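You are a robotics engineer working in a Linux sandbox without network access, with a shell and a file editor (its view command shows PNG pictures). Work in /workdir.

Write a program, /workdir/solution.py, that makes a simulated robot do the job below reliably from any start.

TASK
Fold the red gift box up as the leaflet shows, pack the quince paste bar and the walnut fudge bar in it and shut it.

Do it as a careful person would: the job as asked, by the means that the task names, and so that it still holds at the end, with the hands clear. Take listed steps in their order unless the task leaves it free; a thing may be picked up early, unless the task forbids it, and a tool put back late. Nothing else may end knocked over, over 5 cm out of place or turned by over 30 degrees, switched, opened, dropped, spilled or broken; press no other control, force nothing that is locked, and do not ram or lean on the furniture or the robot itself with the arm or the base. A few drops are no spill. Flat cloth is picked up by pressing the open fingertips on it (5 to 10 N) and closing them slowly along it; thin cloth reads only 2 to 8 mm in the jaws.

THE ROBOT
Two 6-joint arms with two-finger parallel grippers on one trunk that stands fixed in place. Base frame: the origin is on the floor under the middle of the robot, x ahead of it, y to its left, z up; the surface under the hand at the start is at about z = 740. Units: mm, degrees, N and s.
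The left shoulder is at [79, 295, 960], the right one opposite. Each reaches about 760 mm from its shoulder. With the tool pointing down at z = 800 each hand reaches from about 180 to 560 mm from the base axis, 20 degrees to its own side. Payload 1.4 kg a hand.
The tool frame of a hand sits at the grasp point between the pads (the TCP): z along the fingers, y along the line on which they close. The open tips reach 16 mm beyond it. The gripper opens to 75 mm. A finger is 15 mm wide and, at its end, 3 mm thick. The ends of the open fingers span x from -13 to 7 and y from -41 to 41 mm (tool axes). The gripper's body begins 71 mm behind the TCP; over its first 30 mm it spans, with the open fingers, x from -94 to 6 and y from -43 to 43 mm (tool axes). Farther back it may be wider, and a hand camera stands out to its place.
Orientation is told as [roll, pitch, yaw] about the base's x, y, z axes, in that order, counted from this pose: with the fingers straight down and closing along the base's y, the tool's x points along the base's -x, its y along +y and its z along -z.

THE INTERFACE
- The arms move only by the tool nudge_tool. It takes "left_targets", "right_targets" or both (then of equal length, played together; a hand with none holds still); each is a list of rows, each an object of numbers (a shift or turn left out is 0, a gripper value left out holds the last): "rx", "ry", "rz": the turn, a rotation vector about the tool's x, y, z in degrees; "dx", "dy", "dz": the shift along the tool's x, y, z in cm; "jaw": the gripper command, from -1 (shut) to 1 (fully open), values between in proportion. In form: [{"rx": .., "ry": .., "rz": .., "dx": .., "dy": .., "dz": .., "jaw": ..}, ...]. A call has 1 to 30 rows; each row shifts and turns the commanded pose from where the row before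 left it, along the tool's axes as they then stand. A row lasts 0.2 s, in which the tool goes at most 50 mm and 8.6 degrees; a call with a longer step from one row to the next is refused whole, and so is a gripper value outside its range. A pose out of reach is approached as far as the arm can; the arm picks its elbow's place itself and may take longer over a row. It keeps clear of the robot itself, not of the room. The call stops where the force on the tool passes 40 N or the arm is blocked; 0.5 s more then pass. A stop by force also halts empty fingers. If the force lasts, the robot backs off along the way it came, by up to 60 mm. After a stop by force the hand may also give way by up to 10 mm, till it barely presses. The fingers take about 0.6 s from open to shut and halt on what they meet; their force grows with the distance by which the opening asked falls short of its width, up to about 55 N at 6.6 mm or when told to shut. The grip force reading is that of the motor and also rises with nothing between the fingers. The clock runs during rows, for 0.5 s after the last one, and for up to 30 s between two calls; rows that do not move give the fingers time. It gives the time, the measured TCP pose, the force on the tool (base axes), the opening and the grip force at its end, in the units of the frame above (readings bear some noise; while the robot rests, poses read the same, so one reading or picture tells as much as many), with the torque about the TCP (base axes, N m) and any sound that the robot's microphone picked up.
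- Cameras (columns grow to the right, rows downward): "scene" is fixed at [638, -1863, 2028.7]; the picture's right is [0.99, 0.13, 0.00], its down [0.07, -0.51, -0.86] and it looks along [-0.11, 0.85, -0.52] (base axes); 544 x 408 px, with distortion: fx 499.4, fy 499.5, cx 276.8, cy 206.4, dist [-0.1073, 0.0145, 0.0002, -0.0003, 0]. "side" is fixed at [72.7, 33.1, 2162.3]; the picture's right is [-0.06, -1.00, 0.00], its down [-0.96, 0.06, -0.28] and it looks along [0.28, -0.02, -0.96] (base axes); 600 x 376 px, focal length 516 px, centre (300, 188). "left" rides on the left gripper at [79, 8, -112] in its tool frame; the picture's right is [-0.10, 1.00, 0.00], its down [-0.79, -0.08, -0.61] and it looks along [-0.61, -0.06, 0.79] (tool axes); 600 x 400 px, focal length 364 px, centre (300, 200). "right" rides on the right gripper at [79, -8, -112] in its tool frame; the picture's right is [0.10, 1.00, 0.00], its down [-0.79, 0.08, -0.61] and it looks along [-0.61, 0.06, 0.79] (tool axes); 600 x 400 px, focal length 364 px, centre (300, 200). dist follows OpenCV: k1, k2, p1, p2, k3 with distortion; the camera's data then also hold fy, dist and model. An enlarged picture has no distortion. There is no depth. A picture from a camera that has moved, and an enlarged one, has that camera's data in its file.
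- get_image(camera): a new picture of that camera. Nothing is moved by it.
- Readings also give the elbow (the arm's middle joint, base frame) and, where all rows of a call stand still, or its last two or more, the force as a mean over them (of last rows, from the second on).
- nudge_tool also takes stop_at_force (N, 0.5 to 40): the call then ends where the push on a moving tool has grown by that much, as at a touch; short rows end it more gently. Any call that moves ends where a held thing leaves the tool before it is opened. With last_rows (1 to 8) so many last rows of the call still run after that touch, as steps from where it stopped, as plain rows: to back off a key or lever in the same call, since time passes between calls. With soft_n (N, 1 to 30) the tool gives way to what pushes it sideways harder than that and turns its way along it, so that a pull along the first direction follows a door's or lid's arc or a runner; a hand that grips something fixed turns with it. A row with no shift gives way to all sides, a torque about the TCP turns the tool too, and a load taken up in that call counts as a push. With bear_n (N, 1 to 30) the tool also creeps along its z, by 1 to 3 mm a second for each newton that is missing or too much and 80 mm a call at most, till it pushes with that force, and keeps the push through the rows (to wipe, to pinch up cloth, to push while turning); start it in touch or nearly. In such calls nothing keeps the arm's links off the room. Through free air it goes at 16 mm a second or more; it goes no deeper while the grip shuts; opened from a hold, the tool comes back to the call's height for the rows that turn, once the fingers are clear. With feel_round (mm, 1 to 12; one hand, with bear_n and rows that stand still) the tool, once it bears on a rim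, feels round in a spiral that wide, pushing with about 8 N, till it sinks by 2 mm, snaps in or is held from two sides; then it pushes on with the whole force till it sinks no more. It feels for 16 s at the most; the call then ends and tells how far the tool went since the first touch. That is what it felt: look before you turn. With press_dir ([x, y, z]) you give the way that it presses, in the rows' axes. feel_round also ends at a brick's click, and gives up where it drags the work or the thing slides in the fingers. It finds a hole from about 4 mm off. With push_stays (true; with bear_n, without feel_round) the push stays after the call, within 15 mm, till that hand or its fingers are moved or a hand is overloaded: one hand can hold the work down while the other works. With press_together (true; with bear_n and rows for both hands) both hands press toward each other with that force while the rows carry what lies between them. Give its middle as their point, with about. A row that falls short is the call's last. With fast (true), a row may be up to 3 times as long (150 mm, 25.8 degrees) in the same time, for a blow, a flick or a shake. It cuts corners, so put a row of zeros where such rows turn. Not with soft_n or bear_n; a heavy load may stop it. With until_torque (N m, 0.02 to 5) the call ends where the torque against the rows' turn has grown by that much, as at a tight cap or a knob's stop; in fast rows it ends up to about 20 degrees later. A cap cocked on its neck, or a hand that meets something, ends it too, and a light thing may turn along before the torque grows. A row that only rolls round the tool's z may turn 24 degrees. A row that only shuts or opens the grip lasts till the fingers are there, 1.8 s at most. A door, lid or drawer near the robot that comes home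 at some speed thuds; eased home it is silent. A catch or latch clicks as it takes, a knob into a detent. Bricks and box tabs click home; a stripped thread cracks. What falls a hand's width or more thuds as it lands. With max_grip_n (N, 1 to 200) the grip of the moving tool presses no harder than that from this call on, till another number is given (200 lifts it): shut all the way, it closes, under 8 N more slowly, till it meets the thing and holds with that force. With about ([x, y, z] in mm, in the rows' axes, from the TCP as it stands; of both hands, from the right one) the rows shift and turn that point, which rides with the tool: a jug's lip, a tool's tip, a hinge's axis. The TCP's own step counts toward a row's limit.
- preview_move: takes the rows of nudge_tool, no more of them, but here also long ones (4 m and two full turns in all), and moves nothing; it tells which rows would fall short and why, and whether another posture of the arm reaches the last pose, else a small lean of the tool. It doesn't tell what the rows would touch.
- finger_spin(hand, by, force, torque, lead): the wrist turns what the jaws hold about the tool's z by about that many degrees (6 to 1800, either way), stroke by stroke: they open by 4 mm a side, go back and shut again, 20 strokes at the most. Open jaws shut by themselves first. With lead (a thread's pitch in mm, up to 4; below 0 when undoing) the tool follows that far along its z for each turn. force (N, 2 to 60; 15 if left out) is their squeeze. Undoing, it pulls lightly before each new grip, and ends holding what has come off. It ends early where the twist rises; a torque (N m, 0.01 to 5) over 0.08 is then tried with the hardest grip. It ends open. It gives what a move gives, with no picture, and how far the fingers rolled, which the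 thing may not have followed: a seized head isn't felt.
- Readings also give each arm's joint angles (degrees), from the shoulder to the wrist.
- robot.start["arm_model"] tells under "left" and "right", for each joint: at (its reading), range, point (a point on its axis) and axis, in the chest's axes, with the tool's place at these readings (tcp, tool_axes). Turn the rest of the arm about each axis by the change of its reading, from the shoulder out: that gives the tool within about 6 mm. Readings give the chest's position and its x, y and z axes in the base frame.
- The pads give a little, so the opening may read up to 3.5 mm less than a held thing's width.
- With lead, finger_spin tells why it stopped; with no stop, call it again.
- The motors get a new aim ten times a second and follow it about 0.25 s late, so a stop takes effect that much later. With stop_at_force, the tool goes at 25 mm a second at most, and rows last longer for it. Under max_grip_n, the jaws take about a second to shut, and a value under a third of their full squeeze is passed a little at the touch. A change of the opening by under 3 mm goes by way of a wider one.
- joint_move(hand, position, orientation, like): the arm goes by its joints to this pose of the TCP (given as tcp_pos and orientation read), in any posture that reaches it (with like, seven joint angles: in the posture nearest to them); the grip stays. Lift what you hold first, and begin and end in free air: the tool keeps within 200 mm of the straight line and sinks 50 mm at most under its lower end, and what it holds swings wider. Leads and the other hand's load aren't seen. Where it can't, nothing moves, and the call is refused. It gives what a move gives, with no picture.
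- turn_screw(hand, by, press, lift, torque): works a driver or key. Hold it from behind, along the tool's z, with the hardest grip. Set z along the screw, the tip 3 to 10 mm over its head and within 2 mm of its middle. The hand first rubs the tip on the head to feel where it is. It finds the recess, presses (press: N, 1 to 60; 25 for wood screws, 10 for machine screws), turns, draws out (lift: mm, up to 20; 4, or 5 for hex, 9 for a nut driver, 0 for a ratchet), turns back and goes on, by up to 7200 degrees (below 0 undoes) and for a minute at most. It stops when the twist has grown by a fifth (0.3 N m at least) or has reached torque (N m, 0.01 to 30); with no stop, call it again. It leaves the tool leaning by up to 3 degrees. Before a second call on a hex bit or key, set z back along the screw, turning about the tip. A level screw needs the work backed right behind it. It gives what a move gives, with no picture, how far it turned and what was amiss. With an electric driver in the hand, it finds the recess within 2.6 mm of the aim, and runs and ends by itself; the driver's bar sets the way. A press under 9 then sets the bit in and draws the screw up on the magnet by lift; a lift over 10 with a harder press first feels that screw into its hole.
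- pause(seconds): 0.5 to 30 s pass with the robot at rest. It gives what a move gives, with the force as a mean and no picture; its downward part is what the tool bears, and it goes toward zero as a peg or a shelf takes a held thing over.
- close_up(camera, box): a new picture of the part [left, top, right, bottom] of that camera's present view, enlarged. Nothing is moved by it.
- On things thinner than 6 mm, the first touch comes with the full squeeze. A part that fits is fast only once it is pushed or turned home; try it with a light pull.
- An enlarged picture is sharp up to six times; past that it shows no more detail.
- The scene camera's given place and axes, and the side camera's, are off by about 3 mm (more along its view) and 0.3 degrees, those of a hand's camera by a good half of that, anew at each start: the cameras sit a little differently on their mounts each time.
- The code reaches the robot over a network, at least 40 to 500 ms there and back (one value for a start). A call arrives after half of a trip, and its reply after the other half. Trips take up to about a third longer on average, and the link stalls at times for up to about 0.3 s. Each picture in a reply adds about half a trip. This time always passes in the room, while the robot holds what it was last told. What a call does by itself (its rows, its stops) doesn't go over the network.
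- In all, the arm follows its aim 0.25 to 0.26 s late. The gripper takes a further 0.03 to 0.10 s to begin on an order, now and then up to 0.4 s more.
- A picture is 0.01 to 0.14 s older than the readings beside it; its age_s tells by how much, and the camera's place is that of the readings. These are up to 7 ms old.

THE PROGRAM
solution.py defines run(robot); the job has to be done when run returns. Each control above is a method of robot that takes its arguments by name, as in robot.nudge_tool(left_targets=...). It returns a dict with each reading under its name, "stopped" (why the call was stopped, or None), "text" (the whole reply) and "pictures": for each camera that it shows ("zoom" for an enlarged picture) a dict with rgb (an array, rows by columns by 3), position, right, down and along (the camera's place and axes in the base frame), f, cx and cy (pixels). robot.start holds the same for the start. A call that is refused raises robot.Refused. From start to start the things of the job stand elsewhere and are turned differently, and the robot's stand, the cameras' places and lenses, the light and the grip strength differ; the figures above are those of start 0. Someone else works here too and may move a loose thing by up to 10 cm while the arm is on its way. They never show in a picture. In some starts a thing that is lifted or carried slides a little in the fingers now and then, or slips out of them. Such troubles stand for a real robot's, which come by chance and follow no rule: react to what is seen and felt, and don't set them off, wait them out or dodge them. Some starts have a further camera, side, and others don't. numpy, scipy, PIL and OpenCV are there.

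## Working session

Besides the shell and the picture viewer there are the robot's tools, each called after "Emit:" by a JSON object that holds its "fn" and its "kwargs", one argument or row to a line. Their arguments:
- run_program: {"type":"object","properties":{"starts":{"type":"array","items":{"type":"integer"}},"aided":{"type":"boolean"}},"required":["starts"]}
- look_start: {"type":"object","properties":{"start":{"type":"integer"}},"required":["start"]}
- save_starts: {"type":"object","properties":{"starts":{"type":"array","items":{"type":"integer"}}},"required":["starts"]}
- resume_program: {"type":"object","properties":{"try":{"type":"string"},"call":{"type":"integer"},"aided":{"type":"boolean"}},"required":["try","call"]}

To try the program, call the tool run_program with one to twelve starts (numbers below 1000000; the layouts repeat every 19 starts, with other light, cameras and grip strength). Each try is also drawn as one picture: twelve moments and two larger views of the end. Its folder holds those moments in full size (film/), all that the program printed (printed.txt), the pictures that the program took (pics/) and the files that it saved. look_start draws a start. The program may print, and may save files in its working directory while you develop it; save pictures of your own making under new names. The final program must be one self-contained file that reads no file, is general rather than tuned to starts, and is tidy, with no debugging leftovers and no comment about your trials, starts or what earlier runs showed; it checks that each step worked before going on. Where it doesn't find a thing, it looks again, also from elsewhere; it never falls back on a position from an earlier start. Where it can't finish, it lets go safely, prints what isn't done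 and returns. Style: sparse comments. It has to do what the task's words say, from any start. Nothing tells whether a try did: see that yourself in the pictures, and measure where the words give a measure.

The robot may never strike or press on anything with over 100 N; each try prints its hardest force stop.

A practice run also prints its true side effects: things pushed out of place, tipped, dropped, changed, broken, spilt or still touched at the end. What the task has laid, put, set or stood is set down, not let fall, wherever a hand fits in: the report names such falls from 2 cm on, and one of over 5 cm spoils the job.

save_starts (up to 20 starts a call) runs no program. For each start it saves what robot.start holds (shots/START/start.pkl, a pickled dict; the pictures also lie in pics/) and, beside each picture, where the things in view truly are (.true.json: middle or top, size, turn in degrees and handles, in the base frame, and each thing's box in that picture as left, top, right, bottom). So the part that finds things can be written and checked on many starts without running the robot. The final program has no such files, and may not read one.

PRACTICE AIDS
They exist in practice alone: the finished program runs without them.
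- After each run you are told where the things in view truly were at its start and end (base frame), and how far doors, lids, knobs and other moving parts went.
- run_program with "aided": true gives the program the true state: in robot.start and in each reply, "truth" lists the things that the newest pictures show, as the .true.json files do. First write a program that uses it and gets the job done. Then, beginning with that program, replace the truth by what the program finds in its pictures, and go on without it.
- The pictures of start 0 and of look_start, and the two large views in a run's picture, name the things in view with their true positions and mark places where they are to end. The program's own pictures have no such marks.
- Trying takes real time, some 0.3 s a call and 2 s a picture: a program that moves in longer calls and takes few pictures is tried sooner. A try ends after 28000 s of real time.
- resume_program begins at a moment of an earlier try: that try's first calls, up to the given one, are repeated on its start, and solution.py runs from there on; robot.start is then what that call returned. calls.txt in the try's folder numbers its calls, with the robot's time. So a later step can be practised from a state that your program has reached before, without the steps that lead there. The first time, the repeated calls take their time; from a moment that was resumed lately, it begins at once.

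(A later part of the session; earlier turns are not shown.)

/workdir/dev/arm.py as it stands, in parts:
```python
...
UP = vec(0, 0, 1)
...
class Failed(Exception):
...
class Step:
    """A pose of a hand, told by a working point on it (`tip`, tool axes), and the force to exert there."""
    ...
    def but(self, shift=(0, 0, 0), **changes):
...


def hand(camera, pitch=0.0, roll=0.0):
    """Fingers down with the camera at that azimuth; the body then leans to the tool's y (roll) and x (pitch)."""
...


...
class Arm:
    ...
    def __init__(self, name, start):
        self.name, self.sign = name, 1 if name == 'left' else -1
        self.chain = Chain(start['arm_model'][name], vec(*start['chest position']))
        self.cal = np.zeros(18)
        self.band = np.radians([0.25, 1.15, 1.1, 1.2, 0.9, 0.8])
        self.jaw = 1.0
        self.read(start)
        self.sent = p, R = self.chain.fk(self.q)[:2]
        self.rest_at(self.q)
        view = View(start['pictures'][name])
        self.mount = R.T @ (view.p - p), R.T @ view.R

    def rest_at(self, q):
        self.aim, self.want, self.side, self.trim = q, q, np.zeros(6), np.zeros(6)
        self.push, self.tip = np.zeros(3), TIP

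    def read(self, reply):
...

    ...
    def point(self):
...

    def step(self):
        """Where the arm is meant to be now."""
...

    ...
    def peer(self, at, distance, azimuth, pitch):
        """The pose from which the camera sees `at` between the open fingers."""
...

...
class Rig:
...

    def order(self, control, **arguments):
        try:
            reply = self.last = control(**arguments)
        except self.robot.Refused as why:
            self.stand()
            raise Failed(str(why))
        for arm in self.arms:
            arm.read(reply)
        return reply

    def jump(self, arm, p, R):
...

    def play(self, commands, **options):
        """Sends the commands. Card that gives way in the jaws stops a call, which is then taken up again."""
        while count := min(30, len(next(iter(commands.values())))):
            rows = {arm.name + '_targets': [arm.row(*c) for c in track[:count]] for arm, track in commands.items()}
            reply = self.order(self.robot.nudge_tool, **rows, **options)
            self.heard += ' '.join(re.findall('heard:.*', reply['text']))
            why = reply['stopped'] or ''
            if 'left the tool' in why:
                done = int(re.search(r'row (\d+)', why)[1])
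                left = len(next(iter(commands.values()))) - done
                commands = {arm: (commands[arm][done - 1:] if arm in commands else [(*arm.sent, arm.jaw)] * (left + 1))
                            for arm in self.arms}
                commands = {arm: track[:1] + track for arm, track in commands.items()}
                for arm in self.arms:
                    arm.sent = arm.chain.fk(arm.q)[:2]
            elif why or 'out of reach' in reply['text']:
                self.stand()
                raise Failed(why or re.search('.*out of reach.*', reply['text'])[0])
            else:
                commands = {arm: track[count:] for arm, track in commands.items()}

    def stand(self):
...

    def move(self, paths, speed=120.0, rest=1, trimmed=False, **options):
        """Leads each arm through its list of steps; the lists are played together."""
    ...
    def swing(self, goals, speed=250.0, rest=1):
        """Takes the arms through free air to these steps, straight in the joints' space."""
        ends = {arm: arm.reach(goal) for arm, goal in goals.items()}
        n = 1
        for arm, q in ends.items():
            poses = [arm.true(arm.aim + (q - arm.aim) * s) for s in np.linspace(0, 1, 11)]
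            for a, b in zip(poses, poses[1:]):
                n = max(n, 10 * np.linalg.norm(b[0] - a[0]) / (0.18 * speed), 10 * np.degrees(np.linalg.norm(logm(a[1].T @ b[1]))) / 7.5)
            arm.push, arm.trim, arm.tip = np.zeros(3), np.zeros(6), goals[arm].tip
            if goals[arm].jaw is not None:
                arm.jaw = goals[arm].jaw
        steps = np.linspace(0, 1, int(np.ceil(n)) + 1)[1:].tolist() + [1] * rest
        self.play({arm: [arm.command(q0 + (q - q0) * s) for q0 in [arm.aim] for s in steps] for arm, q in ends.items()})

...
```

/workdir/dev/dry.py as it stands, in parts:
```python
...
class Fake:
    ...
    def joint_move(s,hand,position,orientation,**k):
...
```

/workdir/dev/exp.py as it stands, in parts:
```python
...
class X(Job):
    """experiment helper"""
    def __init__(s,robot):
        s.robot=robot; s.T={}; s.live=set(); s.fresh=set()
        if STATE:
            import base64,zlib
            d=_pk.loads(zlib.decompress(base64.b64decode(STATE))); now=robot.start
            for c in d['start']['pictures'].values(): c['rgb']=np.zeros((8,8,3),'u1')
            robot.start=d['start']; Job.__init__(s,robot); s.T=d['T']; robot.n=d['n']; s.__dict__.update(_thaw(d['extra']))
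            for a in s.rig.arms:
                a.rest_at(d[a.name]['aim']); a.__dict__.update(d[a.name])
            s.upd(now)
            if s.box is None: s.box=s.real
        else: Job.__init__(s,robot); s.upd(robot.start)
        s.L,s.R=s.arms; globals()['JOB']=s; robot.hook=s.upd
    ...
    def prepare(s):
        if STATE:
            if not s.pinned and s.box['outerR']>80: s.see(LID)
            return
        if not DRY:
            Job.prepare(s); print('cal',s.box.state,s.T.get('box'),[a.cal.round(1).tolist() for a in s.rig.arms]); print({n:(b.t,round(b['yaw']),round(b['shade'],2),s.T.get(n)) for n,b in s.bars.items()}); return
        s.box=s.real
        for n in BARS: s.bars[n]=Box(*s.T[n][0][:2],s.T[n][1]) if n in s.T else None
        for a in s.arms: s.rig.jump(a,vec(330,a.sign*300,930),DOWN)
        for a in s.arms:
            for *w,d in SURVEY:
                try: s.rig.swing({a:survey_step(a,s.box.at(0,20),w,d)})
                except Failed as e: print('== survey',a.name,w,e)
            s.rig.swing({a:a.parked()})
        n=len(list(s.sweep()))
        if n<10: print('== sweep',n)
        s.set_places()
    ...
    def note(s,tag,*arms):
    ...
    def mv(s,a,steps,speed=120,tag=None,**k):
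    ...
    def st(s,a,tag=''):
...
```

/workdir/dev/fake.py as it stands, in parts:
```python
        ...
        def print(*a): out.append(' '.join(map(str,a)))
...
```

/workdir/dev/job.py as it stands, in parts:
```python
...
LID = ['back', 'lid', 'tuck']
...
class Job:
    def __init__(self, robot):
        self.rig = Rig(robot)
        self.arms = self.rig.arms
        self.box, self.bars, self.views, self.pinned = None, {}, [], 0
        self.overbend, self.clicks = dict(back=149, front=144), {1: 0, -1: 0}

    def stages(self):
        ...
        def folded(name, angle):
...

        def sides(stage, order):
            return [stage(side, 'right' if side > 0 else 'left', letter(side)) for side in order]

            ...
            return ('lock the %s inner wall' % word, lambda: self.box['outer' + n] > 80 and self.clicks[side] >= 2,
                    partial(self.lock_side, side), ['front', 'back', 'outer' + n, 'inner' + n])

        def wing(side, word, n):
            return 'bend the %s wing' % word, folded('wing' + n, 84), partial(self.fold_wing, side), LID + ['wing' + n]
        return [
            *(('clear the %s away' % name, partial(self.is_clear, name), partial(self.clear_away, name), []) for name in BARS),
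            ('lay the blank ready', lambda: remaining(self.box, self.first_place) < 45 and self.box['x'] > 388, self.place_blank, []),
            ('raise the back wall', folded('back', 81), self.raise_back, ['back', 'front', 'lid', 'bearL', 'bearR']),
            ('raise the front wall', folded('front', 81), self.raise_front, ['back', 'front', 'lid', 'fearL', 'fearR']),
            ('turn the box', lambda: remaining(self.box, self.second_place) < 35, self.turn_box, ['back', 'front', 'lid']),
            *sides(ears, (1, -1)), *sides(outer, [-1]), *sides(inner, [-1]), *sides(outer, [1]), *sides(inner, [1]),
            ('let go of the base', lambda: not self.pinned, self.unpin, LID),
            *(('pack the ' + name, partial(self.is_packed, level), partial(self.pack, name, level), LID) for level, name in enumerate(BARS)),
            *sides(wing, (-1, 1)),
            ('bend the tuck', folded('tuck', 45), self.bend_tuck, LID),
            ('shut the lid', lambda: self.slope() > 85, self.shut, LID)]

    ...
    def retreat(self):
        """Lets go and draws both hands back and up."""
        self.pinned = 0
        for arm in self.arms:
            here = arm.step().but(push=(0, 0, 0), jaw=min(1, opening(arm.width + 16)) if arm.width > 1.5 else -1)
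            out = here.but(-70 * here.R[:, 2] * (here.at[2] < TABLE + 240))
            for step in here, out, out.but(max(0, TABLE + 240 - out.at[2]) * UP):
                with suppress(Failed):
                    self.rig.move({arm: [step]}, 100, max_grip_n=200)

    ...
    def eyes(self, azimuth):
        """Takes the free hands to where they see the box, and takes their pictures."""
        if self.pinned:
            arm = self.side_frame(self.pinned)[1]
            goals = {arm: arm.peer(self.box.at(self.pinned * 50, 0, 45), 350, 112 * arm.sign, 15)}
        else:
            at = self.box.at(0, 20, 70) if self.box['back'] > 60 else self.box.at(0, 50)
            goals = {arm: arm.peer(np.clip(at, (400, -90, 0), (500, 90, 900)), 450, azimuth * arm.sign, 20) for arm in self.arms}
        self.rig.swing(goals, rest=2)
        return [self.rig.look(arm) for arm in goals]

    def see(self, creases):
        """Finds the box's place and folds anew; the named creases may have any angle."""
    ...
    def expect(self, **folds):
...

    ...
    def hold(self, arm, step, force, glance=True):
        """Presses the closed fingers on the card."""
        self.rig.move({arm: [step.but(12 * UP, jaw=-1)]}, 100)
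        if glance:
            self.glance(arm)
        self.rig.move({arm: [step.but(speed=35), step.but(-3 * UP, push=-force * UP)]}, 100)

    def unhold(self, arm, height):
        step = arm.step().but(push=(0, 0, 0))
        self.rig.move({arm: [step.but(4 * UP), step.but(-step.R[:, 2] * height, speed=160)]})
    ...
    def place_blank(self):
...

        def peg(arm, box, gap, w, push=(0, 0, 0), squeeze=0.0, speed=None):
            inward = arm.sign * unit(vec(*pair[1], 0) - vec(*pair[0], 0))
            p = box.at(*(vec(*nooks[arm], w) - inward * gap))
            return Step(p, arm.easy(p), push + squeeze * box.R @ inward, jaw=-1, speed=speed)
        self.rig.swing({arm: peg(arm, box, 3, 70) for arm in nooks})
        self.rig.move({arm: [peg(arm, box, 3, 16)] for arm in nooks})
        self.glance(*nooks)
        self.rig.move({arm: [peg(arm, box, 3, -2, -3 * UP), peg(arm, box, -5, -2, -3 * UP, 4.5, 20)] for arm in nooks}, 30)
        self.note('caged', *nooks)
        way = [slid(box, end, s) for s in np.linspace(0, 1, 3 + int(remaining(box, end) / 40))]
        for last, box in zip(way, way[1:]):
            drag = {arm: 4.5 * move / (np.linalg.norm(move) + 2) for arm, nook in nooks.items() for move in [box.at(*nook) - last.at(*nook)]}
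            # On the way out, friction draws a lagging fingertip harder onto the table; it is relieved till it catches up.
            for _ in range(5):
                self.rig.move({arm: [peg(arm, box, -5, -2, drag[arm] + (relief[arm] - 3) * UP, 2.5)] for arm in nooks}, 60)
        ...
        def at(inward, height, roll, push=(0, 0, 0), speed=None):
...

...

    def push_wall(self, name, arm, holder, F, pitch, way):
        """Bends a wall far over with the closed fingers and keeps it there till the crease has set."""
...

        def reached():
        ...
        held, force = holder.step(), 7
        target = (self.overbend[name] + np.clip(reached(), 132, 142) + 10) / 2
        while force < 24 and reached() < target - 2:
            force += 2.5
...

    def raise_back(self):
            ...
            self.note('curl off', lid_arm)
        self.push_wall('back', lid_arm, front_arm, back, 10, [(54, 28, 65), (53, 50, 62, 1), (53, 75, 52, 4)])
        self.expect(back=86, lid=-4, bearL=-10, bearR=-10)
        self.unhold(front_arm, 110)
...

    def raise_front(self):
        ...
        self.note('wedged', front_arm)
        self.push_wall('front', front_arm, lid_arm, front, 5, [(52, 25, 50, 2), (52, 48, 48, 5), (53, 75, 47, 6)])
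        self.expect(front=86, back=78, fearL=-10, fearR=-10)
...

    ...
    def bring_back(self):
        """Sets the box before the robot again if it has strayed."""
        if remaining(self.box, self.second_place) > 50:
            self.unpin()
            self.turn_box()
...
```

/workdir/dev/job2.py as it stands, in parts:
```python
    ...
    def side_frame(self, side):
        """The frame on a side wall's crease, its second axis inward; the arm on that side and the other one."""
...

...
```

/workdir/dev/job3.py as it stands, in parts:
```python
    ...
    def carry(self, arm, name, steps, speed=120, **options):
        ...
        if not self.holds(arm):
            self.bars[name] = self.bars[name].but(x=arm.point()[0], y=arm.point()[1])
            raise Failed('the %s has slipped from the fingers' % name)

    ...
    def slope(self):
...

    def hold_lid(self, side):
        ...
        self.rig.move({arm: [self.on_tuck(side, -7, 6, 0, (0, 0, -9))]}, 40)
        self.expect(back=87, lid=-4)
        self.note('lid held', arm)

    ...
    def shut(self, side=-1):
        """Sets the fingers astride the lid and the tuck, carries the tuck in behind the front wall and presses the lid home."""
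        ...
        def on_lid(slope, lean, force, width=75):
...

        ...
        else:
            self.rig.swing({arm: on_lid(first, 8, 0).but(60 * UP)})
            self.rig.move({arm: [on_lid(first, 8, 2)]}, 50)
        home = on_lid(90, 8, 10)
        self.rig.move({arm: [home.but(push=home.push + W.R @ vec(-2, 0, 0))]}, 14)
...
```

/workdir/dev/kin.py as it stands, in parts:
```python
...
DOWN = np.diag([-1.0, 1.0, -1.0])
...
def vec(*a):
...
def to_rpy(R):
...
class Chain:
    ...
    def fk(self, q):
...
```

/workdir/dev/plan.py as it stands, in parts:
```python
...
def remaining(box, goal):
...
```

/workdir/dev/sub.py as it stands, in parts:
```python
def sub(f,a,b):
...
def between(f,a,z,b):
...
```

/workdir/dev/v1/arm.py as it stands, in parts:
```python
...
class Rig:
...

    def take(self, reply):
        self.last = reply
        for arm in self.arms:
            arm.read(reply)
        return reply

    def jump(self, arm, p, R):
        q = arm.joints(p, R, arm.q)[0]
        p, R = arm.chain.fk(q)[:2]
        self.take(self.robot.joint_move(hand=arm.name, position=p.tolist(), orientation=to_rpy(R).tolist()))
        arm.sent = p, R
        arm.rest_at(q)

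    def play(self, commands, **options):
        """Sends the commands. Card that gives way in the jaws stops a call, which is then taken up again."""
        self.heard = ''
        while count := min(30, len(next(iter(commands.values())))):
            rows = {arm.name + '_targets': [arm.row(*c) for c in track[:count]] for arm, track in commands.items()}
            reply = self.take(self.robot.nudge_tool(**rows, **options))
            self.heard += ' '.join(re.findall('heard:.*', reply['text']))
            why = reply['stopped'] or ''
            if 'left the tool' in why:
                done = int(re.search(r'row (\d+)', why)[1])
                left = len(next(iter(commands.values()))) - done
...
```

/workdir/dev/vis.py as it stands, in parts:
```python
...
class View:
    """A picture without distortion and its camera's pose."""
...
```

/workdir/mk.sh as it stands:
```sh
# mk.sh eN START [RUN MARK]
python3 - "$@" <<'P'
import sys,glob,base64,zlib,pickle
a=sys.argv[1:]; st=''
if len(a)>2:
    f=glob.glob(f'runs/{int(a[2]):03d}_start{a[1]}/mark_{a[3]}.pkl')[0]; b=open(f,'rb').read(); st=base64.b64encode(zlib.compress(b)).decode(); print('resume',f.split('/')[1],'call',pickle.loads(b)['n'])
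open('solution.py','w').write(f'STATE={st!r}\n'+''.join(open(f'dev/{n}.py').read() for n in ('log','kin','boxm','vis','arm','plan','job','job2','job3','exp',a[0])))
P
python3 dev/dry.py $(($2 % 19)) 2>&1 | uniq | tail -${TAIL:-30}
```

```bash
cd /workdir && cat > dev/t71.py <<'P'
import re,glob,sys
for f in sorted(sum((glob.glob(f'runs/{r}*/printed.txt') for r in sys.argv[1:]),[])):
    L=open(f).read().split('\n')
    def g(l,n):
        m=re.search(r'\b'+n+r'=(-?[\d.]+)',l); return m[1] if m else '?'
    def sec(a,b):
        i=[k for k,l in enumerate(L) if l.startswith('MARK '+a)]
        if not i: return []
        j=[k for k,l in enumerate(L) if l.startswith('MARK') and k>i[0]]+[len(L)]
        return L[i[0]:j[0]]
    o=f.split('/')[1][:3]+' '+f.split('start')[1].split('/')[0]
    S=sec('raise_back','')
    o+=' held '+','.join(l.split()[1]+'/'+g(l,'back')+'(%d)'%sum(x.startswith('pushed') for x in S) for l in S if l.startswith('held'))+' seen '+','.join(g(l,'back') for l in S if l.startswith('see'))
    S=sec('raise_front',''); o+=' fr '+','.join(g(l,'front') for l in S if l.startswith('see'))[:8]
    S=sec('fold_left',''); o+=' bL '+','.join(g(l,'bearL') for l in S if l.startswith('bearL'))[:14]
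    S=sec('fold_right',''); o+=' bR '+','.join(g(l,'bearR') for l in S if l.startswith('bearR'))[:14]
    S=sec('raise_left',''); o+=' up '+','.join(g(l,'back') for l in S if l.startswith('back up'))
    for s,n in (('left','L'),('right','R')):
        S=sec('lock_'+s,''); o+=f' |{n} '+','.join(g(l,'back')+'/'+g(l,'front')+'/'+g(l,'top'+n) for l in S if l.startswith('home'))[:18]+' downs %d'%sum(l.startswith('down') for l in S)+' stop'*any('Starting' in l for l in S)
    print(o)
P
python3 dev/t71.py 085 090 094; sed -n '/MARK lock_right/,/MARK let/p' runs/094_start64/printed.txt | sed 's/ box [0-9,-]* [-0-9]* [-0-9]*//;s/ [fb]ear.=[0-9]*//g' | cut -c1-200;  sed -n '/MARK lock_left/,/MARK raise_r/p' runs/094_start64/printed.txt | sed 's/ box [0-9,-]* [-0-9]* [-0-9]*//;s/ [fb]ear.=[0-9]*//g' | cut -c1-200
```

```text
085 22 held 146/147(5) seen 86 fr 87 bL  bR 24,21,129,75,1 up  |L  downs 0 |R  downs 0
085 23 held 145/147(5) seen 88 fr 89 bL 147,86 bR 152,89 up 87 |L 86/89/70 downs 1 |R 86/86/68 downs 2
085 24 held 147/146(6) seen 85 fr 89 bL 151,88 bR 149,87 up 86 |L 86/87/70 downs 1 |R 86/86/69 downs 2
085 28 held  seen  fr  bL  bR  up  |L  downs 0 |R  downs 0
085 30 held  seen  fr  bL  bR  up  |L  downs 0 |R  downs 0
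085 32 held 146/146(5) seen 87 fr 87 bL 156,91 bR 152,89 up 86 |L 86/86/70 downs 1 |R 86/86/77,86/86/69 downs 2
085 34 held 145/148(5) seen 87 fr 90 bL 149,87 bR 149,87 up 87 |L 86/89/69 downs 3 |R 86/89/68 downs 2
085 56 held 147/145(5) seen 85 fr 88 bL 154,90 bR 148,87 up 85 |L 85/87/71 downs 1 |R 85/86/70 downs 1
090 41 held 146/148(6) seen 86 fr 87 bL 143,84 bR 146,86 up 87 |L 85/86/68 downs 2 |R 85/86/69 downs 0 stop
090 42 held 146/147(5) seen 86 fr 87 bL 144,84 bR 145,84 up 87 |L 85/86/68 downs 1 |R 85/86/69 downs 1
090 47 held  seen  fr  bL  bR  up  |L  downs 0 |R  downs 0
090 48 held 146/147(6) seen 86 fr 88 bL 148,86 bR 149,87 up 86 |L 86/88/69 downs 2 |R 86/86/69 downs 1
090 49 held 145/148(5) seen 88 fr 15,15,15 bL  bR  up  |L  downs 0 |R  downs 0
090 50 held 147/146(5) seen 86 fr 14,14,89 bL 142,83 bR 150,88 up 86 |L 84/86/68 downs 1 |R 84/86/68 downs 2
090 54 held 147/149(6) seen 86 fr 91 bL 150,88 bR 151,89 up 87 |L 86/90/69 downs 3 |R 85/88/74 downs 2
090 55 held 145/146(5) seen 85 fr 86 bL 149,87 bR 146,85 up 86 |L 84/85/69 downs 2 stop |R 84/85/70 downs 1
094 57 held 146/145(4) seen 85 fr 89 bL 142,83 bR 151,89 up 85 |L 84/86/70 downs 3 |R 84/86/69 downs 3
094 58 held 147/145(4) seen 85 fr 89 bL 146,85 bR 143,84 up 85 |L 85/88/69 downs 1 |R 85/86/69 downs 2
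094 59 held 146/146(5) seen 86 fr 89 bL 148,86 bR 143,83 up 86 |L 86/88/70 downs 1 |R 86/86/69 downs 2
094 63 held 147/144(4) seen 84 fr 88 bL 145,85 bR 138,80 up 84 |L 84/87/70 downs 1 |R 84/86/69 downs 3
094 64 held 145/148(5) seen 88 fr 86 bL 143,84 bR 158,93 up 88 |L 85/86/70 downs 1 |R 85/86/68 downs 0 stop
094 65 held 145/150(5) seen 89 fr 89 bL 145,85 bR 154,90 up 89 |L 86/87/70 downs 2 |R 86/86/68 downs 0 stop
094 66 held 145/144(4) seen 84 fr 86 bL 141,82 bR 142,83 up 84 |L 82/86/68,82/85/67, downs 30 |R  downs 0
094 68 held 146/148(5) seen 88 fr 88 bL 144,84 bR 28,11,81,?,79, up 67 |L 66/83/51,66/84/47, downs 24 stop |R  downs 0
094 71 held 147/148(6) seen 86 fr 86 bL 147,86 bR 149,87 up 87 |L 86/86/70 downs 1 |R 86/86/70 downs 1
MARK lock_right_inner_wall 211 t 531.5 real 541
roll 0 r 213 tip (77 -16 113) err (9 4 0) F (1 -1 -2) w0.0 | back=85 outerL=90 outerR=90 topL=80 topR=7 innerL=99 innerR=3 front=86
roll 125 r 215 tip (45 -8 36) err (-7 -4 7) F (2 -3 2) w64.0 | back=85 outerL=90 outerR=89 topL=80 topR=96 innerL=99 innerR=37 front=86
roll 160 r 216 tip (64 -6 23) err (-6 -6 2) F (-1 0 4) w28.0 | back=85 outerL=90 outerR=89 topL=80 topR=96 innerL=99 innerR=66 front=86
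home r 217 tip (79 -7 27) err (-1 -6 -1) F (-2 3 -1) w8.5 | back=85 outerL=90 outerR=90 topL=80 topR=68 innerL=99 innerR=112 front=86
light r 219 tip (78 -10 26) err (-1 -3 4) F (-2 4 0) w10.0 | back=85 outerL=90 outerR=90 topL=80 topR=69 innerL=99 innerR=109 front=86
Starting over: stopped in row 6 (right hand): the force on the tool passed its limit at 40 N (the readings are from after the stop); the commanded pose is now the measured one
see 229 sh 0.87/827 at 418 -4 270 d -8 6 0.8 front=86 back=85 outerR=89(-0) innerR=100(-0)
glance 233 3 gain 2604 of 124009
pin l 234 tip (-40 -27 -4) err (0 5 4) F (-2 -4 24) w0.0 | lid=-0.5 back=85 outerL=90 outerR=90 topL=80 innerL=99 innerR=100 front=85
seat r 235 tip (78 -30 62) err (0 1 2) F (4 -6 16) w0.0 | back=85 outerL=90 outerR=90 topL=80 topR=94 innerL=99 innerR=86 front=85 heard: click, click
seated r 236 tip (109 -33 114) err (-1 5 4) F (-1 2 -2) w0.0 | back=85 outerL=90 outerR=90 topL=80 topR=94 innerL=99 innerR=86 front=85
see 238 sh 0.90/123 at 419 -3 269 d -7 7 0.2 front=86(+0) back=85(-0) outerR=88(-2) innerR=100(+14)
MARK let_go_of_base 238 t 596.5 real 608
MARK lock_left_inner_wall 176 t 445.0 real 445
roll 0 l 178 tip (-89 -20 116) err (-8 4 -3) F (0 0 -2) w0.2 | back=85 outerL=85 topL=14 innerL=5 front=86
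roll 125 l 180 tip (-55 -14 38) err (7 0 5) F (-1 -2 3) w64.1 | back=85 outerL=86 topL=80 innerL=51 front=86
roll 160 l 181 tip (-74 -12 24) err (7 -2 2) F (2 0 2) w28.7 | back=85 outerL=89 topL=94 innerL=68 front=86
home l 182 tip (-88 -12 29) err (1 -4 -3) F (2 3 -2) w8.6 | back=85 outerL=90 topL=70 innerL=110 front=86
light l 184 tip (-87 -16 29) err (0 0 1) F (1 2 0) w8.6 | back=85 outerL=90 outerR=0.5 topL=67 innerL=113 front=86
down l 185 tip (-87 -19 21) err (0 3 5) F (-1 -5 22) w9.3 | back=85 outerL=90 outerR=0.5 topL=80 innerL=100 front=86 heard: click, click
rolled l 187 tip (-86 -41 111) err (0 0 -1) F (-1 0 -2) w39.8 | back=85 outerL=90 outerR=0.5 topL=80 innerL=99 front=86
see 189 sh 0.82/146 at 424 3 271 d -9 5 1.2 front=86(+0) back=86(+1) outerL=91(+1) innerL=100(+1)
MARK raise_right_outer_wall 189 t 478.9 real 488
```

```bash
cd /workdir && grep -H -B0 "^seat \|^rolled" runs/0[6-9]*/printed.txt | python3 -c "
import sys,re
prev=None
for l in sys.stdin:
    f,t=l.split(':',1); n='L' if t.split()[1]=='l' else 'R'
    g=lambda t,k:(re.search(k+r'=(\S+)',t) or [0,'?'])[1]
    if t.startswith('seat'): print(f.split('/')[1],n,'before',g(prev,'top'+n),g(prev,'inner'+n),'after',g(t,'top'+n),g(t,'inner'+n),'back',g(t,'back'),'front',g(t,'front'),re.search(r'tip.*?w',t)[0],t.split('heard')[1].strip() if 'heard' in t else '')
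    prev=t
" | tail -30
```

```text
Traceback (most recent call last):
  File "<string>", line 5, in <module>
    f,t=l.split(':',1); n='L' if t.split()[1]=='l' else 'R'
    ^^^
ValueError: not enough values to unpack (expected 2, got 1)
```

```bash
cd /workdir && grep -H "^seat \|^rolled" runs/0[3-9]*/printed.txt | python3 -c "
import sys,re
prev=''
for l in sys.stdin:
    f,t=l.split(':',1); n='L' if t.split()[1]=='l' else 'R'
    g=lambda t,k:(re.search(k+r'=(\S+)',t) or [0,'?'])[1]
    if t.startswith('seat'): print(f.split('/')[1],n,'before',g(prev,'top'+n),g(prev,'inner'+n),'after',g(t,'top'+n),g(t,'inner'+n),'back',g(t,'back'),'front',g(t,'front'),re.search(r'tip.*?w',t)[0],t.split('heard')[1].strip() if 'heard' in t else '')
    prev=t
" | tail -30; grep -H "^down.*click" runs/09[04]*/printed.txt | python3 -c "
import sys,re
for l in sys.stdin:
    f,t=l.split(':',1); n='L' if t.split()[1]=='l' else 'R'
    print(f.split('start')[1][:2]+n,re.search('top'+n+r'=(\S+)',t)[1],t.count('click'),end='; ')
"
```

```text
064_start17 R before 72 107 after 73 106 back 83 front 85 tip (80 -19 67) err (3 -3 -1) rot (-1 0 0) F (1 -2 3) w 
064_start17 R before 73 106 after 79 100 back 83 front 85 tip (82 -18 62) err (2 -4 4) rot (0 0 1) F (1 -2 6) w 
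064_start17 R before 79 100 after 80 99 back 83 front 85 tip (81 -18 61) err (2 -4 5) rot (-1 0 1) F (2 -1 9) w : click, click
064_start17 R before 80 99 after 80 99 back 83 front 85 tip (82 -19 59) err (2 -3 7) rot (-2 0 1) F (0 -2 13) w 
065_start17 R before 80 99 after 82 97 back 83 front 85 tip (82 -27 59) err (1 5 5) rot (-1 -1 -1) F (3 -3 15) w : click, click
078_start0 L before 30 67 after 35 84 back 75 front 90 tip (-73 -27 66) err (-7 3 -2) F (2 -2 14) w 
078_start0 R before 31 67 after 36 83 back 75 front 86 tip (79 -26 63) err (2 3 1) F (-1 0 13) w 
080_start14 L before 54 59 after 46 72 back 85 front 86 tip (-80 -24 65) err (-3 0 -1) F (-1 -4 15) w 
080_start14 L before ? 58 after 56 61 back 85 front 90 tip (-82 -24 55) err (1 -2 9) F (-1 -4 13) w 
080_start25 L before 54 47 after 55 66 back 86 front 88 tip (-79 -28 66) err (-3 5 -2) F (0 -4 15) w 
080_start25 L before ? 46 after 64 50 back 85 front 93 tip (-84 -26 54) err (3 1 10) F (-1 -3 14) w 
080_start26 L before 55 60 after 47 72 back 86 front 86 tip (-78 -26 64) err (-5 1 0) F (1 -3 13) w 
080_start26 L before ? 56 after 55 63 back 85 front 92 tip (-86 -22 51) err (3 -3 13) F (1 -1 10) w 
080_start27 L before 55 59 after 47 72 back 86 front 86 tip (-79 -26 63) err (-3 2 1) F (0 -3 13) w 
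080_start27 L before ? 58 after 56 58 back 85 front 92 tip (-81 -29 52) err (2 1 12) F (-3 -3 14) w 
083_start27 L before 76 103 after 85 94 back 85 front 85 tip (-85 -22 60) err (2 0 4) F (-4 -4 14) w : click, click
084_start20 R before ? ? after 87 92 back 85 front 86 tip (76 -31 59) err (0 3 5) F (1 -3 13) w : click, click
090_start41 R before ? ? after 92 87 back 85 front 85 tip (75 -15 60) err (0 1 4) F (5 -5 15) w : click, click
094_start63 R before 71 108 after 81 99 back 84 front 86 tip (80 -23 57) err (-2 2 7) F (3 -4 14) w : click, click
094_start64 R before ? ? after 94 86 back 85 front 85 tip (78 -30 62) err (0 1 2) F (4 -6 16) w : click, click
094_start65 R before ? ? after 94 86 back 86 front 85 tip (81 -11 63) err (-2 -1 1) F (4 -4 14) w : click, click
41L 81 2; 42R 80 2; 48L 86 2; 48R 81 2; 50L 82 2; 50R 84 2; 54L 80 2; 54R 85 2; 55R 80 2; 57L 80 2; 58L 83 2; 58R 84 2; 59L 80 2; 59R 84 2; 63L 80 2; 64L 80 2; 65L 80 2; 71L 81 2; 71R 80 2; 
```

```bash
cd /workdir && grep -h "^hold \|^pin " runs/0{85,90,94}*/printed.txt | grep -v "front=1[56]" | sed 's/.*tip ([-0-9]* [-0-9]* \([-0-9]*\)).*/\1/' | sort -n | uniq -c | tr '\n' ' '; cat dev/sub.py; cat dev/e39.py; grep -n "joint_move" -A8 dev/fake.py | head -30; cat dev/dry.py
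```

```text
      3 -5      13 -4      16 -3      33 -2      30 -1      35 0       9 1       7 2 def sub(f,a,b):
    f='/workdir/dev/'+f+'.py'; s=open(f).read(); assert s.count(a)==1,(f,a,s.count(a)); open(f,'w').write(s.replace(a,b))
def between(f,a,z,b):
    f='/workdir/dev/'+f+'.py'; s=open(f).read(); assert s.count(a)==1,(f,a,s.count(a)); i=s.index(a); j=s.index(z,i) if z else len(s); open(f,'w').write(s[:i]+b+s[j:])
def go(robot):
    s=X(robot); s.achieve(*s.stages()[0])
"""dry run of solution.py against a kinematic stand-in: prints reach warnings and clearances"""
import pickle,sys,numpy as np,builtins,os
ns={}; exec(open('solution.py').read(),ns); exec(open('dev/geo.py').read(),ns)
st=pickle.load(open(f'shots/{sys.argv[1]}/start.pkl','rb'))
import json,glob
st['truth']=[t for f in glob.glob(f'shots/{sys.argv[1]}/pics/*.true.json') for t in json.load(open(f))['things']]
def where():
    import traceback
    return '/'.join(f'{f.name}:{f.lineno}' if i==0 else f.name for i,f in enumerate([f for f in traceback.extract_stack() if f.filename=='<string>' and f.name not in('g','order','carry','play','<lambda>','achieve','move')][::-1][:2]))
class Fake:
    class Refused(Exception): pass
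    def __init__(s):
        s.start=st; s.r={k:v for k,v in st.items() if k not in('pictures','truth')}; s.r['text']='heard: click, click'; s.t=0
        s.ch={h:ns['Chain'](st['arm_model'][h],np.array(st['chest position'])) for h in ('left','right')}
        s.pose={h:(np.array(st[h+'_tcp_pos']),ns['from_rpy'](st[h+'_orientation'])) for h in s.ch}; s.q={h:s.ch[h].q0 for h in s.ch}
        s.arms={h:ns['Arm'](h,st) for h in s.ch}
        if ns['STATE']:
            import base64,zlib
            d=pickle.loads(zlib.decompress(base64.b64decode(ns['STATE'])))
            for h in s.ch: s.q[h]=d[h]['aim']; s.put(h,*d[h]['sent']); s.arms[h].cal=d[h]['cal']
    def put(s,h,p,R):
        s.pose[h]=p,R; s.q[h]=s.ch[h].ik(p,R,s.q[h])[0]; q=np.degrees(s.q[h])
        s.r.update({h+'_tcp_pos':list(p),h+'_orientation':list(ns['to_rpy'](R)),h+'_joint angles':list(np.insert(q,2,0))})
    def joint_move(s,hand,position,orientation,**k):
        s.put(hand,np.array(position),ns['from_rpy'](orientation)); return dict(s.r)
    def nudge_tool(s,left_targets=None,right_targets=None,**k):
        m=1e9; worst={}; s.bar={25:1,200:0}.get(k.get('max_grip_n'),getattr(s,'bar',0))
        for i in range(len(left_targets or right_targets)):
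            for h,rows in (('left',left_targets),('right',right_targets)):
                if rows:
                    r=rows[i];p,R=s.pose[h]; s.r[h+'_width']=max(rows[i]['jaw']*37.5+37.5,51 if s.bar else 2.7); s.put(h,p+R@np.array([r.get(k,0) for k in('dx','dy','dz')])*10,R@ns['expm'](np.radians([r.get(k,0) for k in('rx','ry','rz')])))
            for h,rows in (('left',left_targets),('right',right_targets)):
                if rows and 'JOB' in ns:
                    p,R=s.arms[h].true(s.q[h]); P,Lb=ns['cloud'](ns['Step'](p,R,tip=(0,0,0)),rows[i]['jaw'])
                    B=s.arms[h].balls(s.q[h])[-7:]; P=np.vstack([P[::2]]+[b[:3]+b[3]*ns['SPH'][::2] for b in B]); Lb=np.r_[Lb[::2],['arm']*(7*60)]
                    keep=(Lb!='tip')&(P[:,2]<1000); P,Lb=P[keep],Lb[keep]
                    if len(P) and not np.any(ns['JOB'].arms[h=='right'].push):
                      for name,(Rp,t) in ns['JOB'].box.panels.items():
                        near=abs((P-t)@Rp[:,2])<8
                        if near.any():
                            d=ns['panel_dist'](P[near],name,Rp,t)[0]; j=d.argmin()
                            if d[j]<4 and i>1: worst.setdefault((h[0],name,str(Lb[near][j])),i)
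            a,b=[s.arms[h].balls(s.q[h]) for h in s.ch]; a[15:,3]+=12; b[15:,3]+=12; a[:15,3]-=4; b[:15,3]-=4
            m=min(m,(np.linalg.norm(a[:,None,:3]-b[None,:,:3],axis=2)-a[:,None,3]-b[None,:,3]).min()); s.t+=.2
        s.t+=.7
        if worst and os.environ.get('HIT'): builtins.print('call',ns['JOB'].robot.n,where(),'touch',' '.join('/'.join(k)+'@%d'%i for k,i in worst.items()))
        if m<14: builtins.print('ARMS CLOSE',where(),round(m),np.round(s.pose['left'][0]),np.round(s.pose['right'][0]))
        return dict(s.r)
    def get_image(s,camera,**k): s.t+=.3; return dict(stopped=None,pictures={camera:st['pictures'][camera]})
    def close_up(s,camera,**k): s.t+=.3; return dict(stopped=None,pictures={'zoom':st['pictures'][camera]})
    def pause(s,seconds): s.t+=seconds; return dict(s.r)
ns['print']=lambda *a: builtins.print(*a) if (len(sys.argv)>2 or str(a[0]).startswith(('REACH','==','Starting'))) else None
ns['Arm'].pose=lambda s:s.true(s.aim)
ns["DRY"]=True; f=Fake(); os.chdir('/tmp'); ns['run'](f); print('sim time',f.t)
```

```bash
cd /workdir && python3 - <<'P'
import sys; sys.path.insert(0,'/workdir/dev')
from sub import *
sub('arm',"""        self.read(start)
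        self.sent = p, R = self.chain.fk(self.q)[:2]
        self.rest_at(self.q)
        view = View(start['pictures'][name])
""","""        self.read(start)
        self.restart()
        self.rest_at(self.q)
        view, (p, R) = View(start['pictures'][name]), self.sent
""")
sub('arm',"""    def rest_at(self, q):
""","""    def restart(self):
        \"\"\"After a stop the commanded pose is known only roughly.\"\"\"
        self.sent, self.adrift = self.chain.fk(self.q)[:2], True

    def rest_at(self, q):
""")
between('arm',"    def order(self, control","    def play(self","""    def take(self, reply):
        self.last = reply
        for arm in self.arms:
            arm.read(reply)
        return reply

    def order(self, control, **arguments):
        try:
            return self.take(control(**arguments))
        except self.robot.Refused as why:
            self.stand()
            raise Failed(str(why))

    def anchor(self, arm):
        \"\"\"Gives the arm an absolute command on the spot, from which the rows then count.\"\"\"
        p, R = arm.chain.fk(arm.aim)[:2]
        with suppress(self.robot.Refused):
            self.take(self.robot.joint_move(hand=arm.name, position=p.tolist(), orientation=to_rpy(R).tolist(),
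                                            like=np.insert(np.degrees(arm.aim), 2, 0).tolist()))
            arm.sent, arm.adrift = (p, R), False
            arm.rest_at(arm.aim)

""")
sub('arm',"""                for arm in self.arms:
                    arm.sent = arm.chain.fk(arm.q)[:2]
            elif""","""                for arm in self.arms:
                    arm.restart()
            elif""")
sub('arm',"""            arm.sent = arm.chain.fk(arm.q)[:2]
            arm.rest_at(arm.q)""","""            arm.restart()
            arm.rest_at(arm.q)""")
sub('arm',"""        for arm, q in ends.items():
            poses =""","""        for arm, q in ends.items():
            if arm.adrift:
                self.anchor(arm)
            poses =""")
sub('job',"""        for arm in self.arms:
            self.rig.jump(arm, vec(330, 300 * arm.sign, 930), DOWN)
""","""        self.rig.swing({arm: Step(vec(330, 300 * arm.sign, 914), DOWN) for arm in self.arms})
""")
sub('exp',"        for a in s.arms: s.rig.jump(a,vec(330,a.sign*300,930),DOWN)\n","        s.rig.swing({a: Step(vec(330, 300 * a.sign, 914), DOWN) for a in s.arms})\n")
sub('exp',"a.rest_at(d[a.name]['aim']); a.__dict__","a.rest_at(d[a.name]['aim']); a.adrift=False; a.__dict__")
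sub('job3',"""            self.bars[name] = self.bars[name].but(x=arm.point()[0], y=arm.point()[1])
""","")
sub('job',"""step.but(-3 * UP, push=-force * UP)]}, 100)
""","""step.but(-3 * UP, push=-force * UP)]}, 100)
        if arm.point()[2] > step.at[2] + 5:
            raise Failed('the fingers do not come down on the card')
""")
sub('job',"""[peg(arm, box, 3, -2, -3 * UP), peg(arm, box, -5, -2, -3 * UP, 4.5, 20)] for arm in nooks}, 30)""",
"""[peg(arm, box, 3, -2, -3 * UP), peg(arm, box, -5, -2, -3 * UP, 4.5)] for arm in nooks}, 14)""")
sub('job',"""        if remaining(self.box, self.second_place) > 50:
""","""        if remaining(self.box, self.second_place) > 50 or self.box['front'] > 93:
""")
sub('job','''"""Sets the box before the robot again if it has strayed."""''','''"""Sets the box before the robot again if it has strayed or its front wall leans in."""''')
# back wall
sub('job',"dict(back=149, front=144)","dict(back=0, front=0)")
sub('job',"""        def sides(stage, order):""","""        def stands(name, angle):
            return lambda: self.box[name] > max(81, angle - self.overbend[name] / 2)

        def sides(stage, order):""")
sub('job',"folded('back', 81)","stands('back', 85)")
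sub('job',"folded('front', 81)","stands('front', 83)")
sub('job',"def push_wall(self, name, arm, holder, F, pitch, way):","def push_wall(self, name, arm, holder, F, pitch, way, goal, least):")
sub('job',"""        target = (self.overbend[name] + np.clip(reached(), 132, 142) + 10) / 2
        while force < 24 and reached() < target - 2:""","""        target = (goal + self.overbend[name] + np.clip(reached(), 132, 142) + 10) / 2
        while force < 24 and (reached() < target - 2 or force < least + self.overbend[name]):""")
sub('job',"(53, 75, 52, 4)])","(53, 75, 52, 4)], 150, 17)")
sub('job',"(53, 75, 47, 6)])","(53, 75, 47, 6)], 144, 9)")
sub('job',"self.expect(back=86, lid=-4","self.expect(back=87, lid=-4")
sub('job',"""            goals = {arm: arm.peer(self.box.at(self.pinned * 50, 0, 45), 350, 112 * arm.sign, 15)}
""","""            goals = {arm: arm.peer(self.box.at(self.pinned * 50, 0, 45), 350, 112 * arm.sign, 15)}
        elif self.slope() > 70:
            # Only a low view shows a lid that is nearly shut.
            goals = {arm: arm.peer(self.box.at(0, 0, 70), 400, (azimuth - 20) * arm.sign, 44) for arm in self.arms}
""")
sub('job3',"""            self.rig.swing({arm: on_lid(first, 8, 0).but(60 * UP)})
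            self.rig.move({arm: [on_lid(first, 8, 2)]}, 50)
""","""            # The stroke runs to the front, which keeps the back wall upright.
            self.rig.swing({arm: on_lid(first, 8, 0).but(W.R @ vec(30, 0, 60))})
            self.rig.move({arm: [on_lid(first, 8, 2).but(W.R @ vec(6, 0, 0))]}, 50)
""")
P
cat > dev/e40.py <<'P'
class Halt(Exception): pass
def go(robot):
    s=X(robot); note=s.note
    def n2(tag,*a):
        if tag=='open': note(tag,*a); raise Halt
    s.note=n2
    try: s.shut()
    except Halt: pass
    s.note=note; a=s.L
    s.mv(a,[a.step().but(push=(0,0,0)),a.step().but(70*UP,push=(0,0,0))],tag='free'); s.expect(back=89,lid=88,tuck=90); s.see(LID)
    for z in (77,73,70,67,64):
        W=s.side_frame(-1)[0]; st=W((-21,80,z),hand(270,40,8),jaw=1,tip=(7,-37.5,16.5))
        for b in s.arms: b.adrift=True
        s.rig.swing({a:st.but(60*UP)}); s.mv(a,[st.but(15*UP),st.but(speed=20)]); s.mv(a,[st.but(70*UP)],tag='free'); s.expect(back=89,lid=88,tuck=90); s.see(LID)
    for _ in range(4):
        s.expect(back=90,lid=82); s.shut(); s.see(LID)
P
HIT=1 sh mk.sh e40 59 94 shut_lid
```

```text
resume 094_start59 call 330
call 351 mv:1934/go touch l/lid/fing@5
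call 359 mv:1934/go touch l/lid/fing@4
call 367 mv:1934/go touch l/lid/fing@3
call 375 mv:1934/go touch l/lid/fing@3
call 385 shut:1820/go touch l/lid/fing@2
call 393 shut:1820/go touch l/lid/fing@2
call 401 shut:1820/go touch l/lid/fing@2
call 409 shut:1820/go touch l/lid/fing@2
sim time 158.59999999999977
```

Emit:
{"fn": "resume_program", "kwargs": {
  "try": "094_start59",
  "call": 330,
  "aided": true
}}

```text
start 59: the program ran to its end; ended at 908 s after 85 calls; force stops 1, the hardest at 40 N; side effects: none; picture: runs/095_start59/film.png
truly, at the start (base frame, mm): red gift box middle [497.0, 45.0, 741.0], turned -157.0 degrees; quince paste bar middle [515.0, 239.0, 749.0], turned -14.0 degrees; red gift box inside top [499.0, 41.0, 743.0], turned -157.0 degrees; walnut fudge bar middle [487.0, -376.0, 749.0], turned 42.0 degrees; red gift box right inner wall middle [320.0, -30.0, 741.0], turned to 0.0 degrees (shut 90.0, open 0.0); red gift box right wall top middle [353.0, -16.0, 741.0], turned to 0.0 degrees (shut 90.0, open 0.0); red gift box right back ear middle [430.0, -76.0, 741.0], turned to 0.0 degrees (shut 90.0, open 0.0); red gift box right outer wall middle [386.0, -2.0, 741.0], turned to -0.0 degrees (shut 90.0, open 0.0); red gift box right lid wing middle [471.0, -153.0, 741.0], turned to 0.0 degrees (shut 90.0, open 0.0); red gift box right front ear middle [364.0, 81.0, 741.0], turned to -0.0 degrees (shut 90.0, open 0.0); red gift box back wall middle [531.0, -35.0, 741.0], turned to -0.0 degrees (shut 90.0, open 0.0); red gift box lid middle [564.0, -114.0, 741.0], turned to -0.0 degrees (shut 90.0, open 0.0); red gift box tuck flap middle [595.0, -188.0, 741.0], turned to -0.0 degrees (shut 90.0, open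 0.0); red gift box front wall middle [464.0, 124.0, 741.0], turned to 0.0 degrees (shut 90.0, open 0.0); red gift box left back ear middle [631.0, 8.0, 741.0], turned to 0.0 degrees (shut 90.0, open 0.0); red gift box left lid wing middle [657.0, -74.0, 741.0], turned to 0.0 degrees (shut 90.0, open 0.0)
truly, at the end (base frame, mm): red gift box middle [423.0, -44.0, 741.0], turned -76.0 degrees; quince paste bar middle [430.0, -48.0, 752.0], turned -73.0 degrees; red gift box inside top [427.0, -43.0, 743.0], turned -76.0 degrees; walnut fudge bar middle [425.0, -39.0, 771.0], turned 102.0 degrees; red gift box left wall top middle [403.0, 38.0, 807.0], turned to 80.4 degrees (shut 90.0, open 0.0); red gift box right lid wing middle [438.0, -120.0, 817.0], turned to 89.2 degrees (shut 90.0, open 0.0); red gift box right wall top middle [444.0, -127.0, 807.0], turned to 82.6 degrees (shut 90.0, open 0.0); red gift box left lid wing middle [401.0, 30.0, 817.0], turned to 88.3 degrees (shut 90.0, open 0.0); red gift box right front ear middle [412.0, -135.0, 775.0], turned to 89.4 degrees (shut 90.0, open 0.0); red gift box left outer wall middle [402.0, 42.0, 774.0], turned to 89.6 degrees (shut 90.0, open 0.0); red gift box right outer wall middle [444.0, -130.0, 774.0], turned to 89.6 degrees (shut 90.0, open 0.0); red gift box left back ear middle [431.0, 45.0, 772.0], turned to 89.5 degrees (shut 90.0, open 0.0); red gift box left inner wall middle [404.0, 35.0, 776.0], turned to 98.9 degrees (shut 90.0, open 0.0); red gift box right inner wall middle [443.0, -123.0, 775.0], turned to 96.7 degrees (shut 90.0, open 0.0); red gift box left front ear middle [370.0, 30.0, 775.0], turned to 89.5 degrees (shut 90.0, open 0.0); red gift box right back ear middle [472.0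, -120.0, 772.0], turned to 89.5 degrees (shut 90.0, open 0.0)
truly, parts that move: red gift box right inner wall turns from 90 (shut) to 0 (open) degrees: 0 at the start, 0 to 110.9 on the way, 96.7 at the end; red gift box right wall top turns from 90 (shut) to 0 (open) degrees: 0 at the start, 0 to 96.5 on the way, 82.6 at the end; red gift box right back ear turns from 90 (shut) to 0 (open) degrees: 0 at the start, -26.9 to 142.8 on the way, 89.5 at the end; red gift box right outer wall turns from 90 (shut) to 0 (open) degrees: -0 at the start, -0 to 90 on the way, 89.6 at the end; red gift box right lid wing turns from 90 (shut) to 0 (open) degrees: 0 at the start, 0 to 152.9 on the way, 89.2 at the end; red gift box right front ear turns from 90 (shut) to 0 (open) degrees: -0 at the start, -35.2 to 149.4 on the way, 89.4 at the end; red gift box back wall turns from 90 (shut) to 0 (open) degrees: -0 at the start, -0.3 to 146.2 on the way, 91.2 at the end; red gift box lid turns from 90 (shut) to 0 (open) degrees: -0 at the start, -12 to 85.4 on the way, 53.3 at the end
erL=90 topL=80 innerL=99 box 427,-51,742 -72 0
held l 384 tip (-61 5 76) err (-5 -10 -9) F (-6 3 18) w74.9 | topR=83 wingR=89 back=91 lid=73 tuck=56 front=84 bearL=90 wingL=89 fearL=90 outerL=90 topL=80 innerL=99 box 427,-52,741 -71 0
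off l 385 tip (-69 4 135) err (5 -3 3) F (-1 0 -2) w74.9 | topR=83 wingR=89 back=91 lid=48 tuck=56 front=84 bearL=90 wingL=88 fearL=90 outerL=90 topL=80 innerL=99 box 423,-51,741 -69 0
see 388 sh 0.92/717 at 421 -51 -69 d -2 0 0.4 back=91 lid=48(+1) tuck=55(-1)
see 391 sh 0.87/720 at 424 -50 -68 d 1 1 0.7 back=92 lid=46(-1) tuck=58(+1)
close l 394 tip (-7 -12 68) err (-2 -8 -1) F (-4 1 14) w74.9 | topR=83 wingR=89 fearR=89 back=91 lid=85 tuck=34 front=84 wingL=89 fearL=90 outerL=90 topL=80 innerL=99 box 423,-51,741 -69 0
held l 395 tip (-7 -13 68) err (-2 -8 -1) F (-4 1 14) w74.9 | topR=83 wingR=89 fearR=89 back=91 lid=85 tuck=33 front=84 wingL=89 fearL=90 outerL=90 topL=80 innerL=99 box 423,-51,741 -69 0
off l 396 tip (-12 -15 137) err (3 -4 0) F (0 0 -2) w74.9 | topR=83 wingR=89 fearR=89 back=91 lid=53 tuck=57 front=84 wingL=88 fearL=90 outerL=90 topL=80 innerL=99 box 422,-51,741 -69 0
see 399 sh 0.93/715 at 421 -41 -76 d -2 -0 0.5 back=91 lid=53 tuck=62
close l 402 tip (-9 -15 68) err (0 -8 -1) F (-5 -1 15) w74.9 | topR=83 wingR=89 fearR=89 back=91 lid=85 tuck=31 front=84 wingL=89 fearL=90 outerL=90 topL=80 innerL=99 box 423,-41,741 -76 0
held l 403 tip (-9 -15 68) err (0 -8 -1) F (-7 0 15) w74.9 | topR=83 wingR=89 fearR=89 back=91 lid=85 tuck=31 front=84 wingL=89 fearL=90 outerL=90 topL=80 innerL=99 box 423,-42,741 -76 0
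off l 404 tip (-15 -19 136) err (6 -4 2) F (-1 0 -3) w74.9 | topR=83 wingR=89 fearR=89 lid=53 tuck=54 front=84 bearL=90 wingL=88 fearL=90 outerL=90 topL=80 innerL=99 box 423,-42,741 -76 0
see 407 sh 0.93/700 at 421 -41 -76 d -2 -0 0.9 back=91 lid=53 tuck=55
close l 410 tip (-13 -13 68) err (1 -9 -1) F (-7 0 18) w74.9 | wingR=89 fearR=89 back=91 lid=85 tuck=32 front=84 bearL=90 wingL=89 fearL=90 outerL=90 topL=80 innerL=99 box 423,-44,741 -76 0
held l 411 tip (-12 -13 68) err (1 -9 -1) F (-6 1 15) w74.9 | topR=83 wingR=89 fearR=89 back=91 lid=85 tuck=32 front=85 wingL=89 fearL=90 outerL=90 topL=80 innerL=99 box 423,-44,741 -76 0
off l 412 tip (-18 -17 135) err (7 -6 2) F (0 1 -2) w74.9 | topR=83 wingR=89 back=91 lid=53 tuck=54 front=85 bearL=90 wingL=88 fearL=90 outerL=90 topL=80 innerL=99 box 423,-44,741 -76 0
see 415 sh 0.92/662 at 421 -45 -75 d -2 -1 0.5 back=91 lid=53 tuck=54
real time 209.9 calls 415
```

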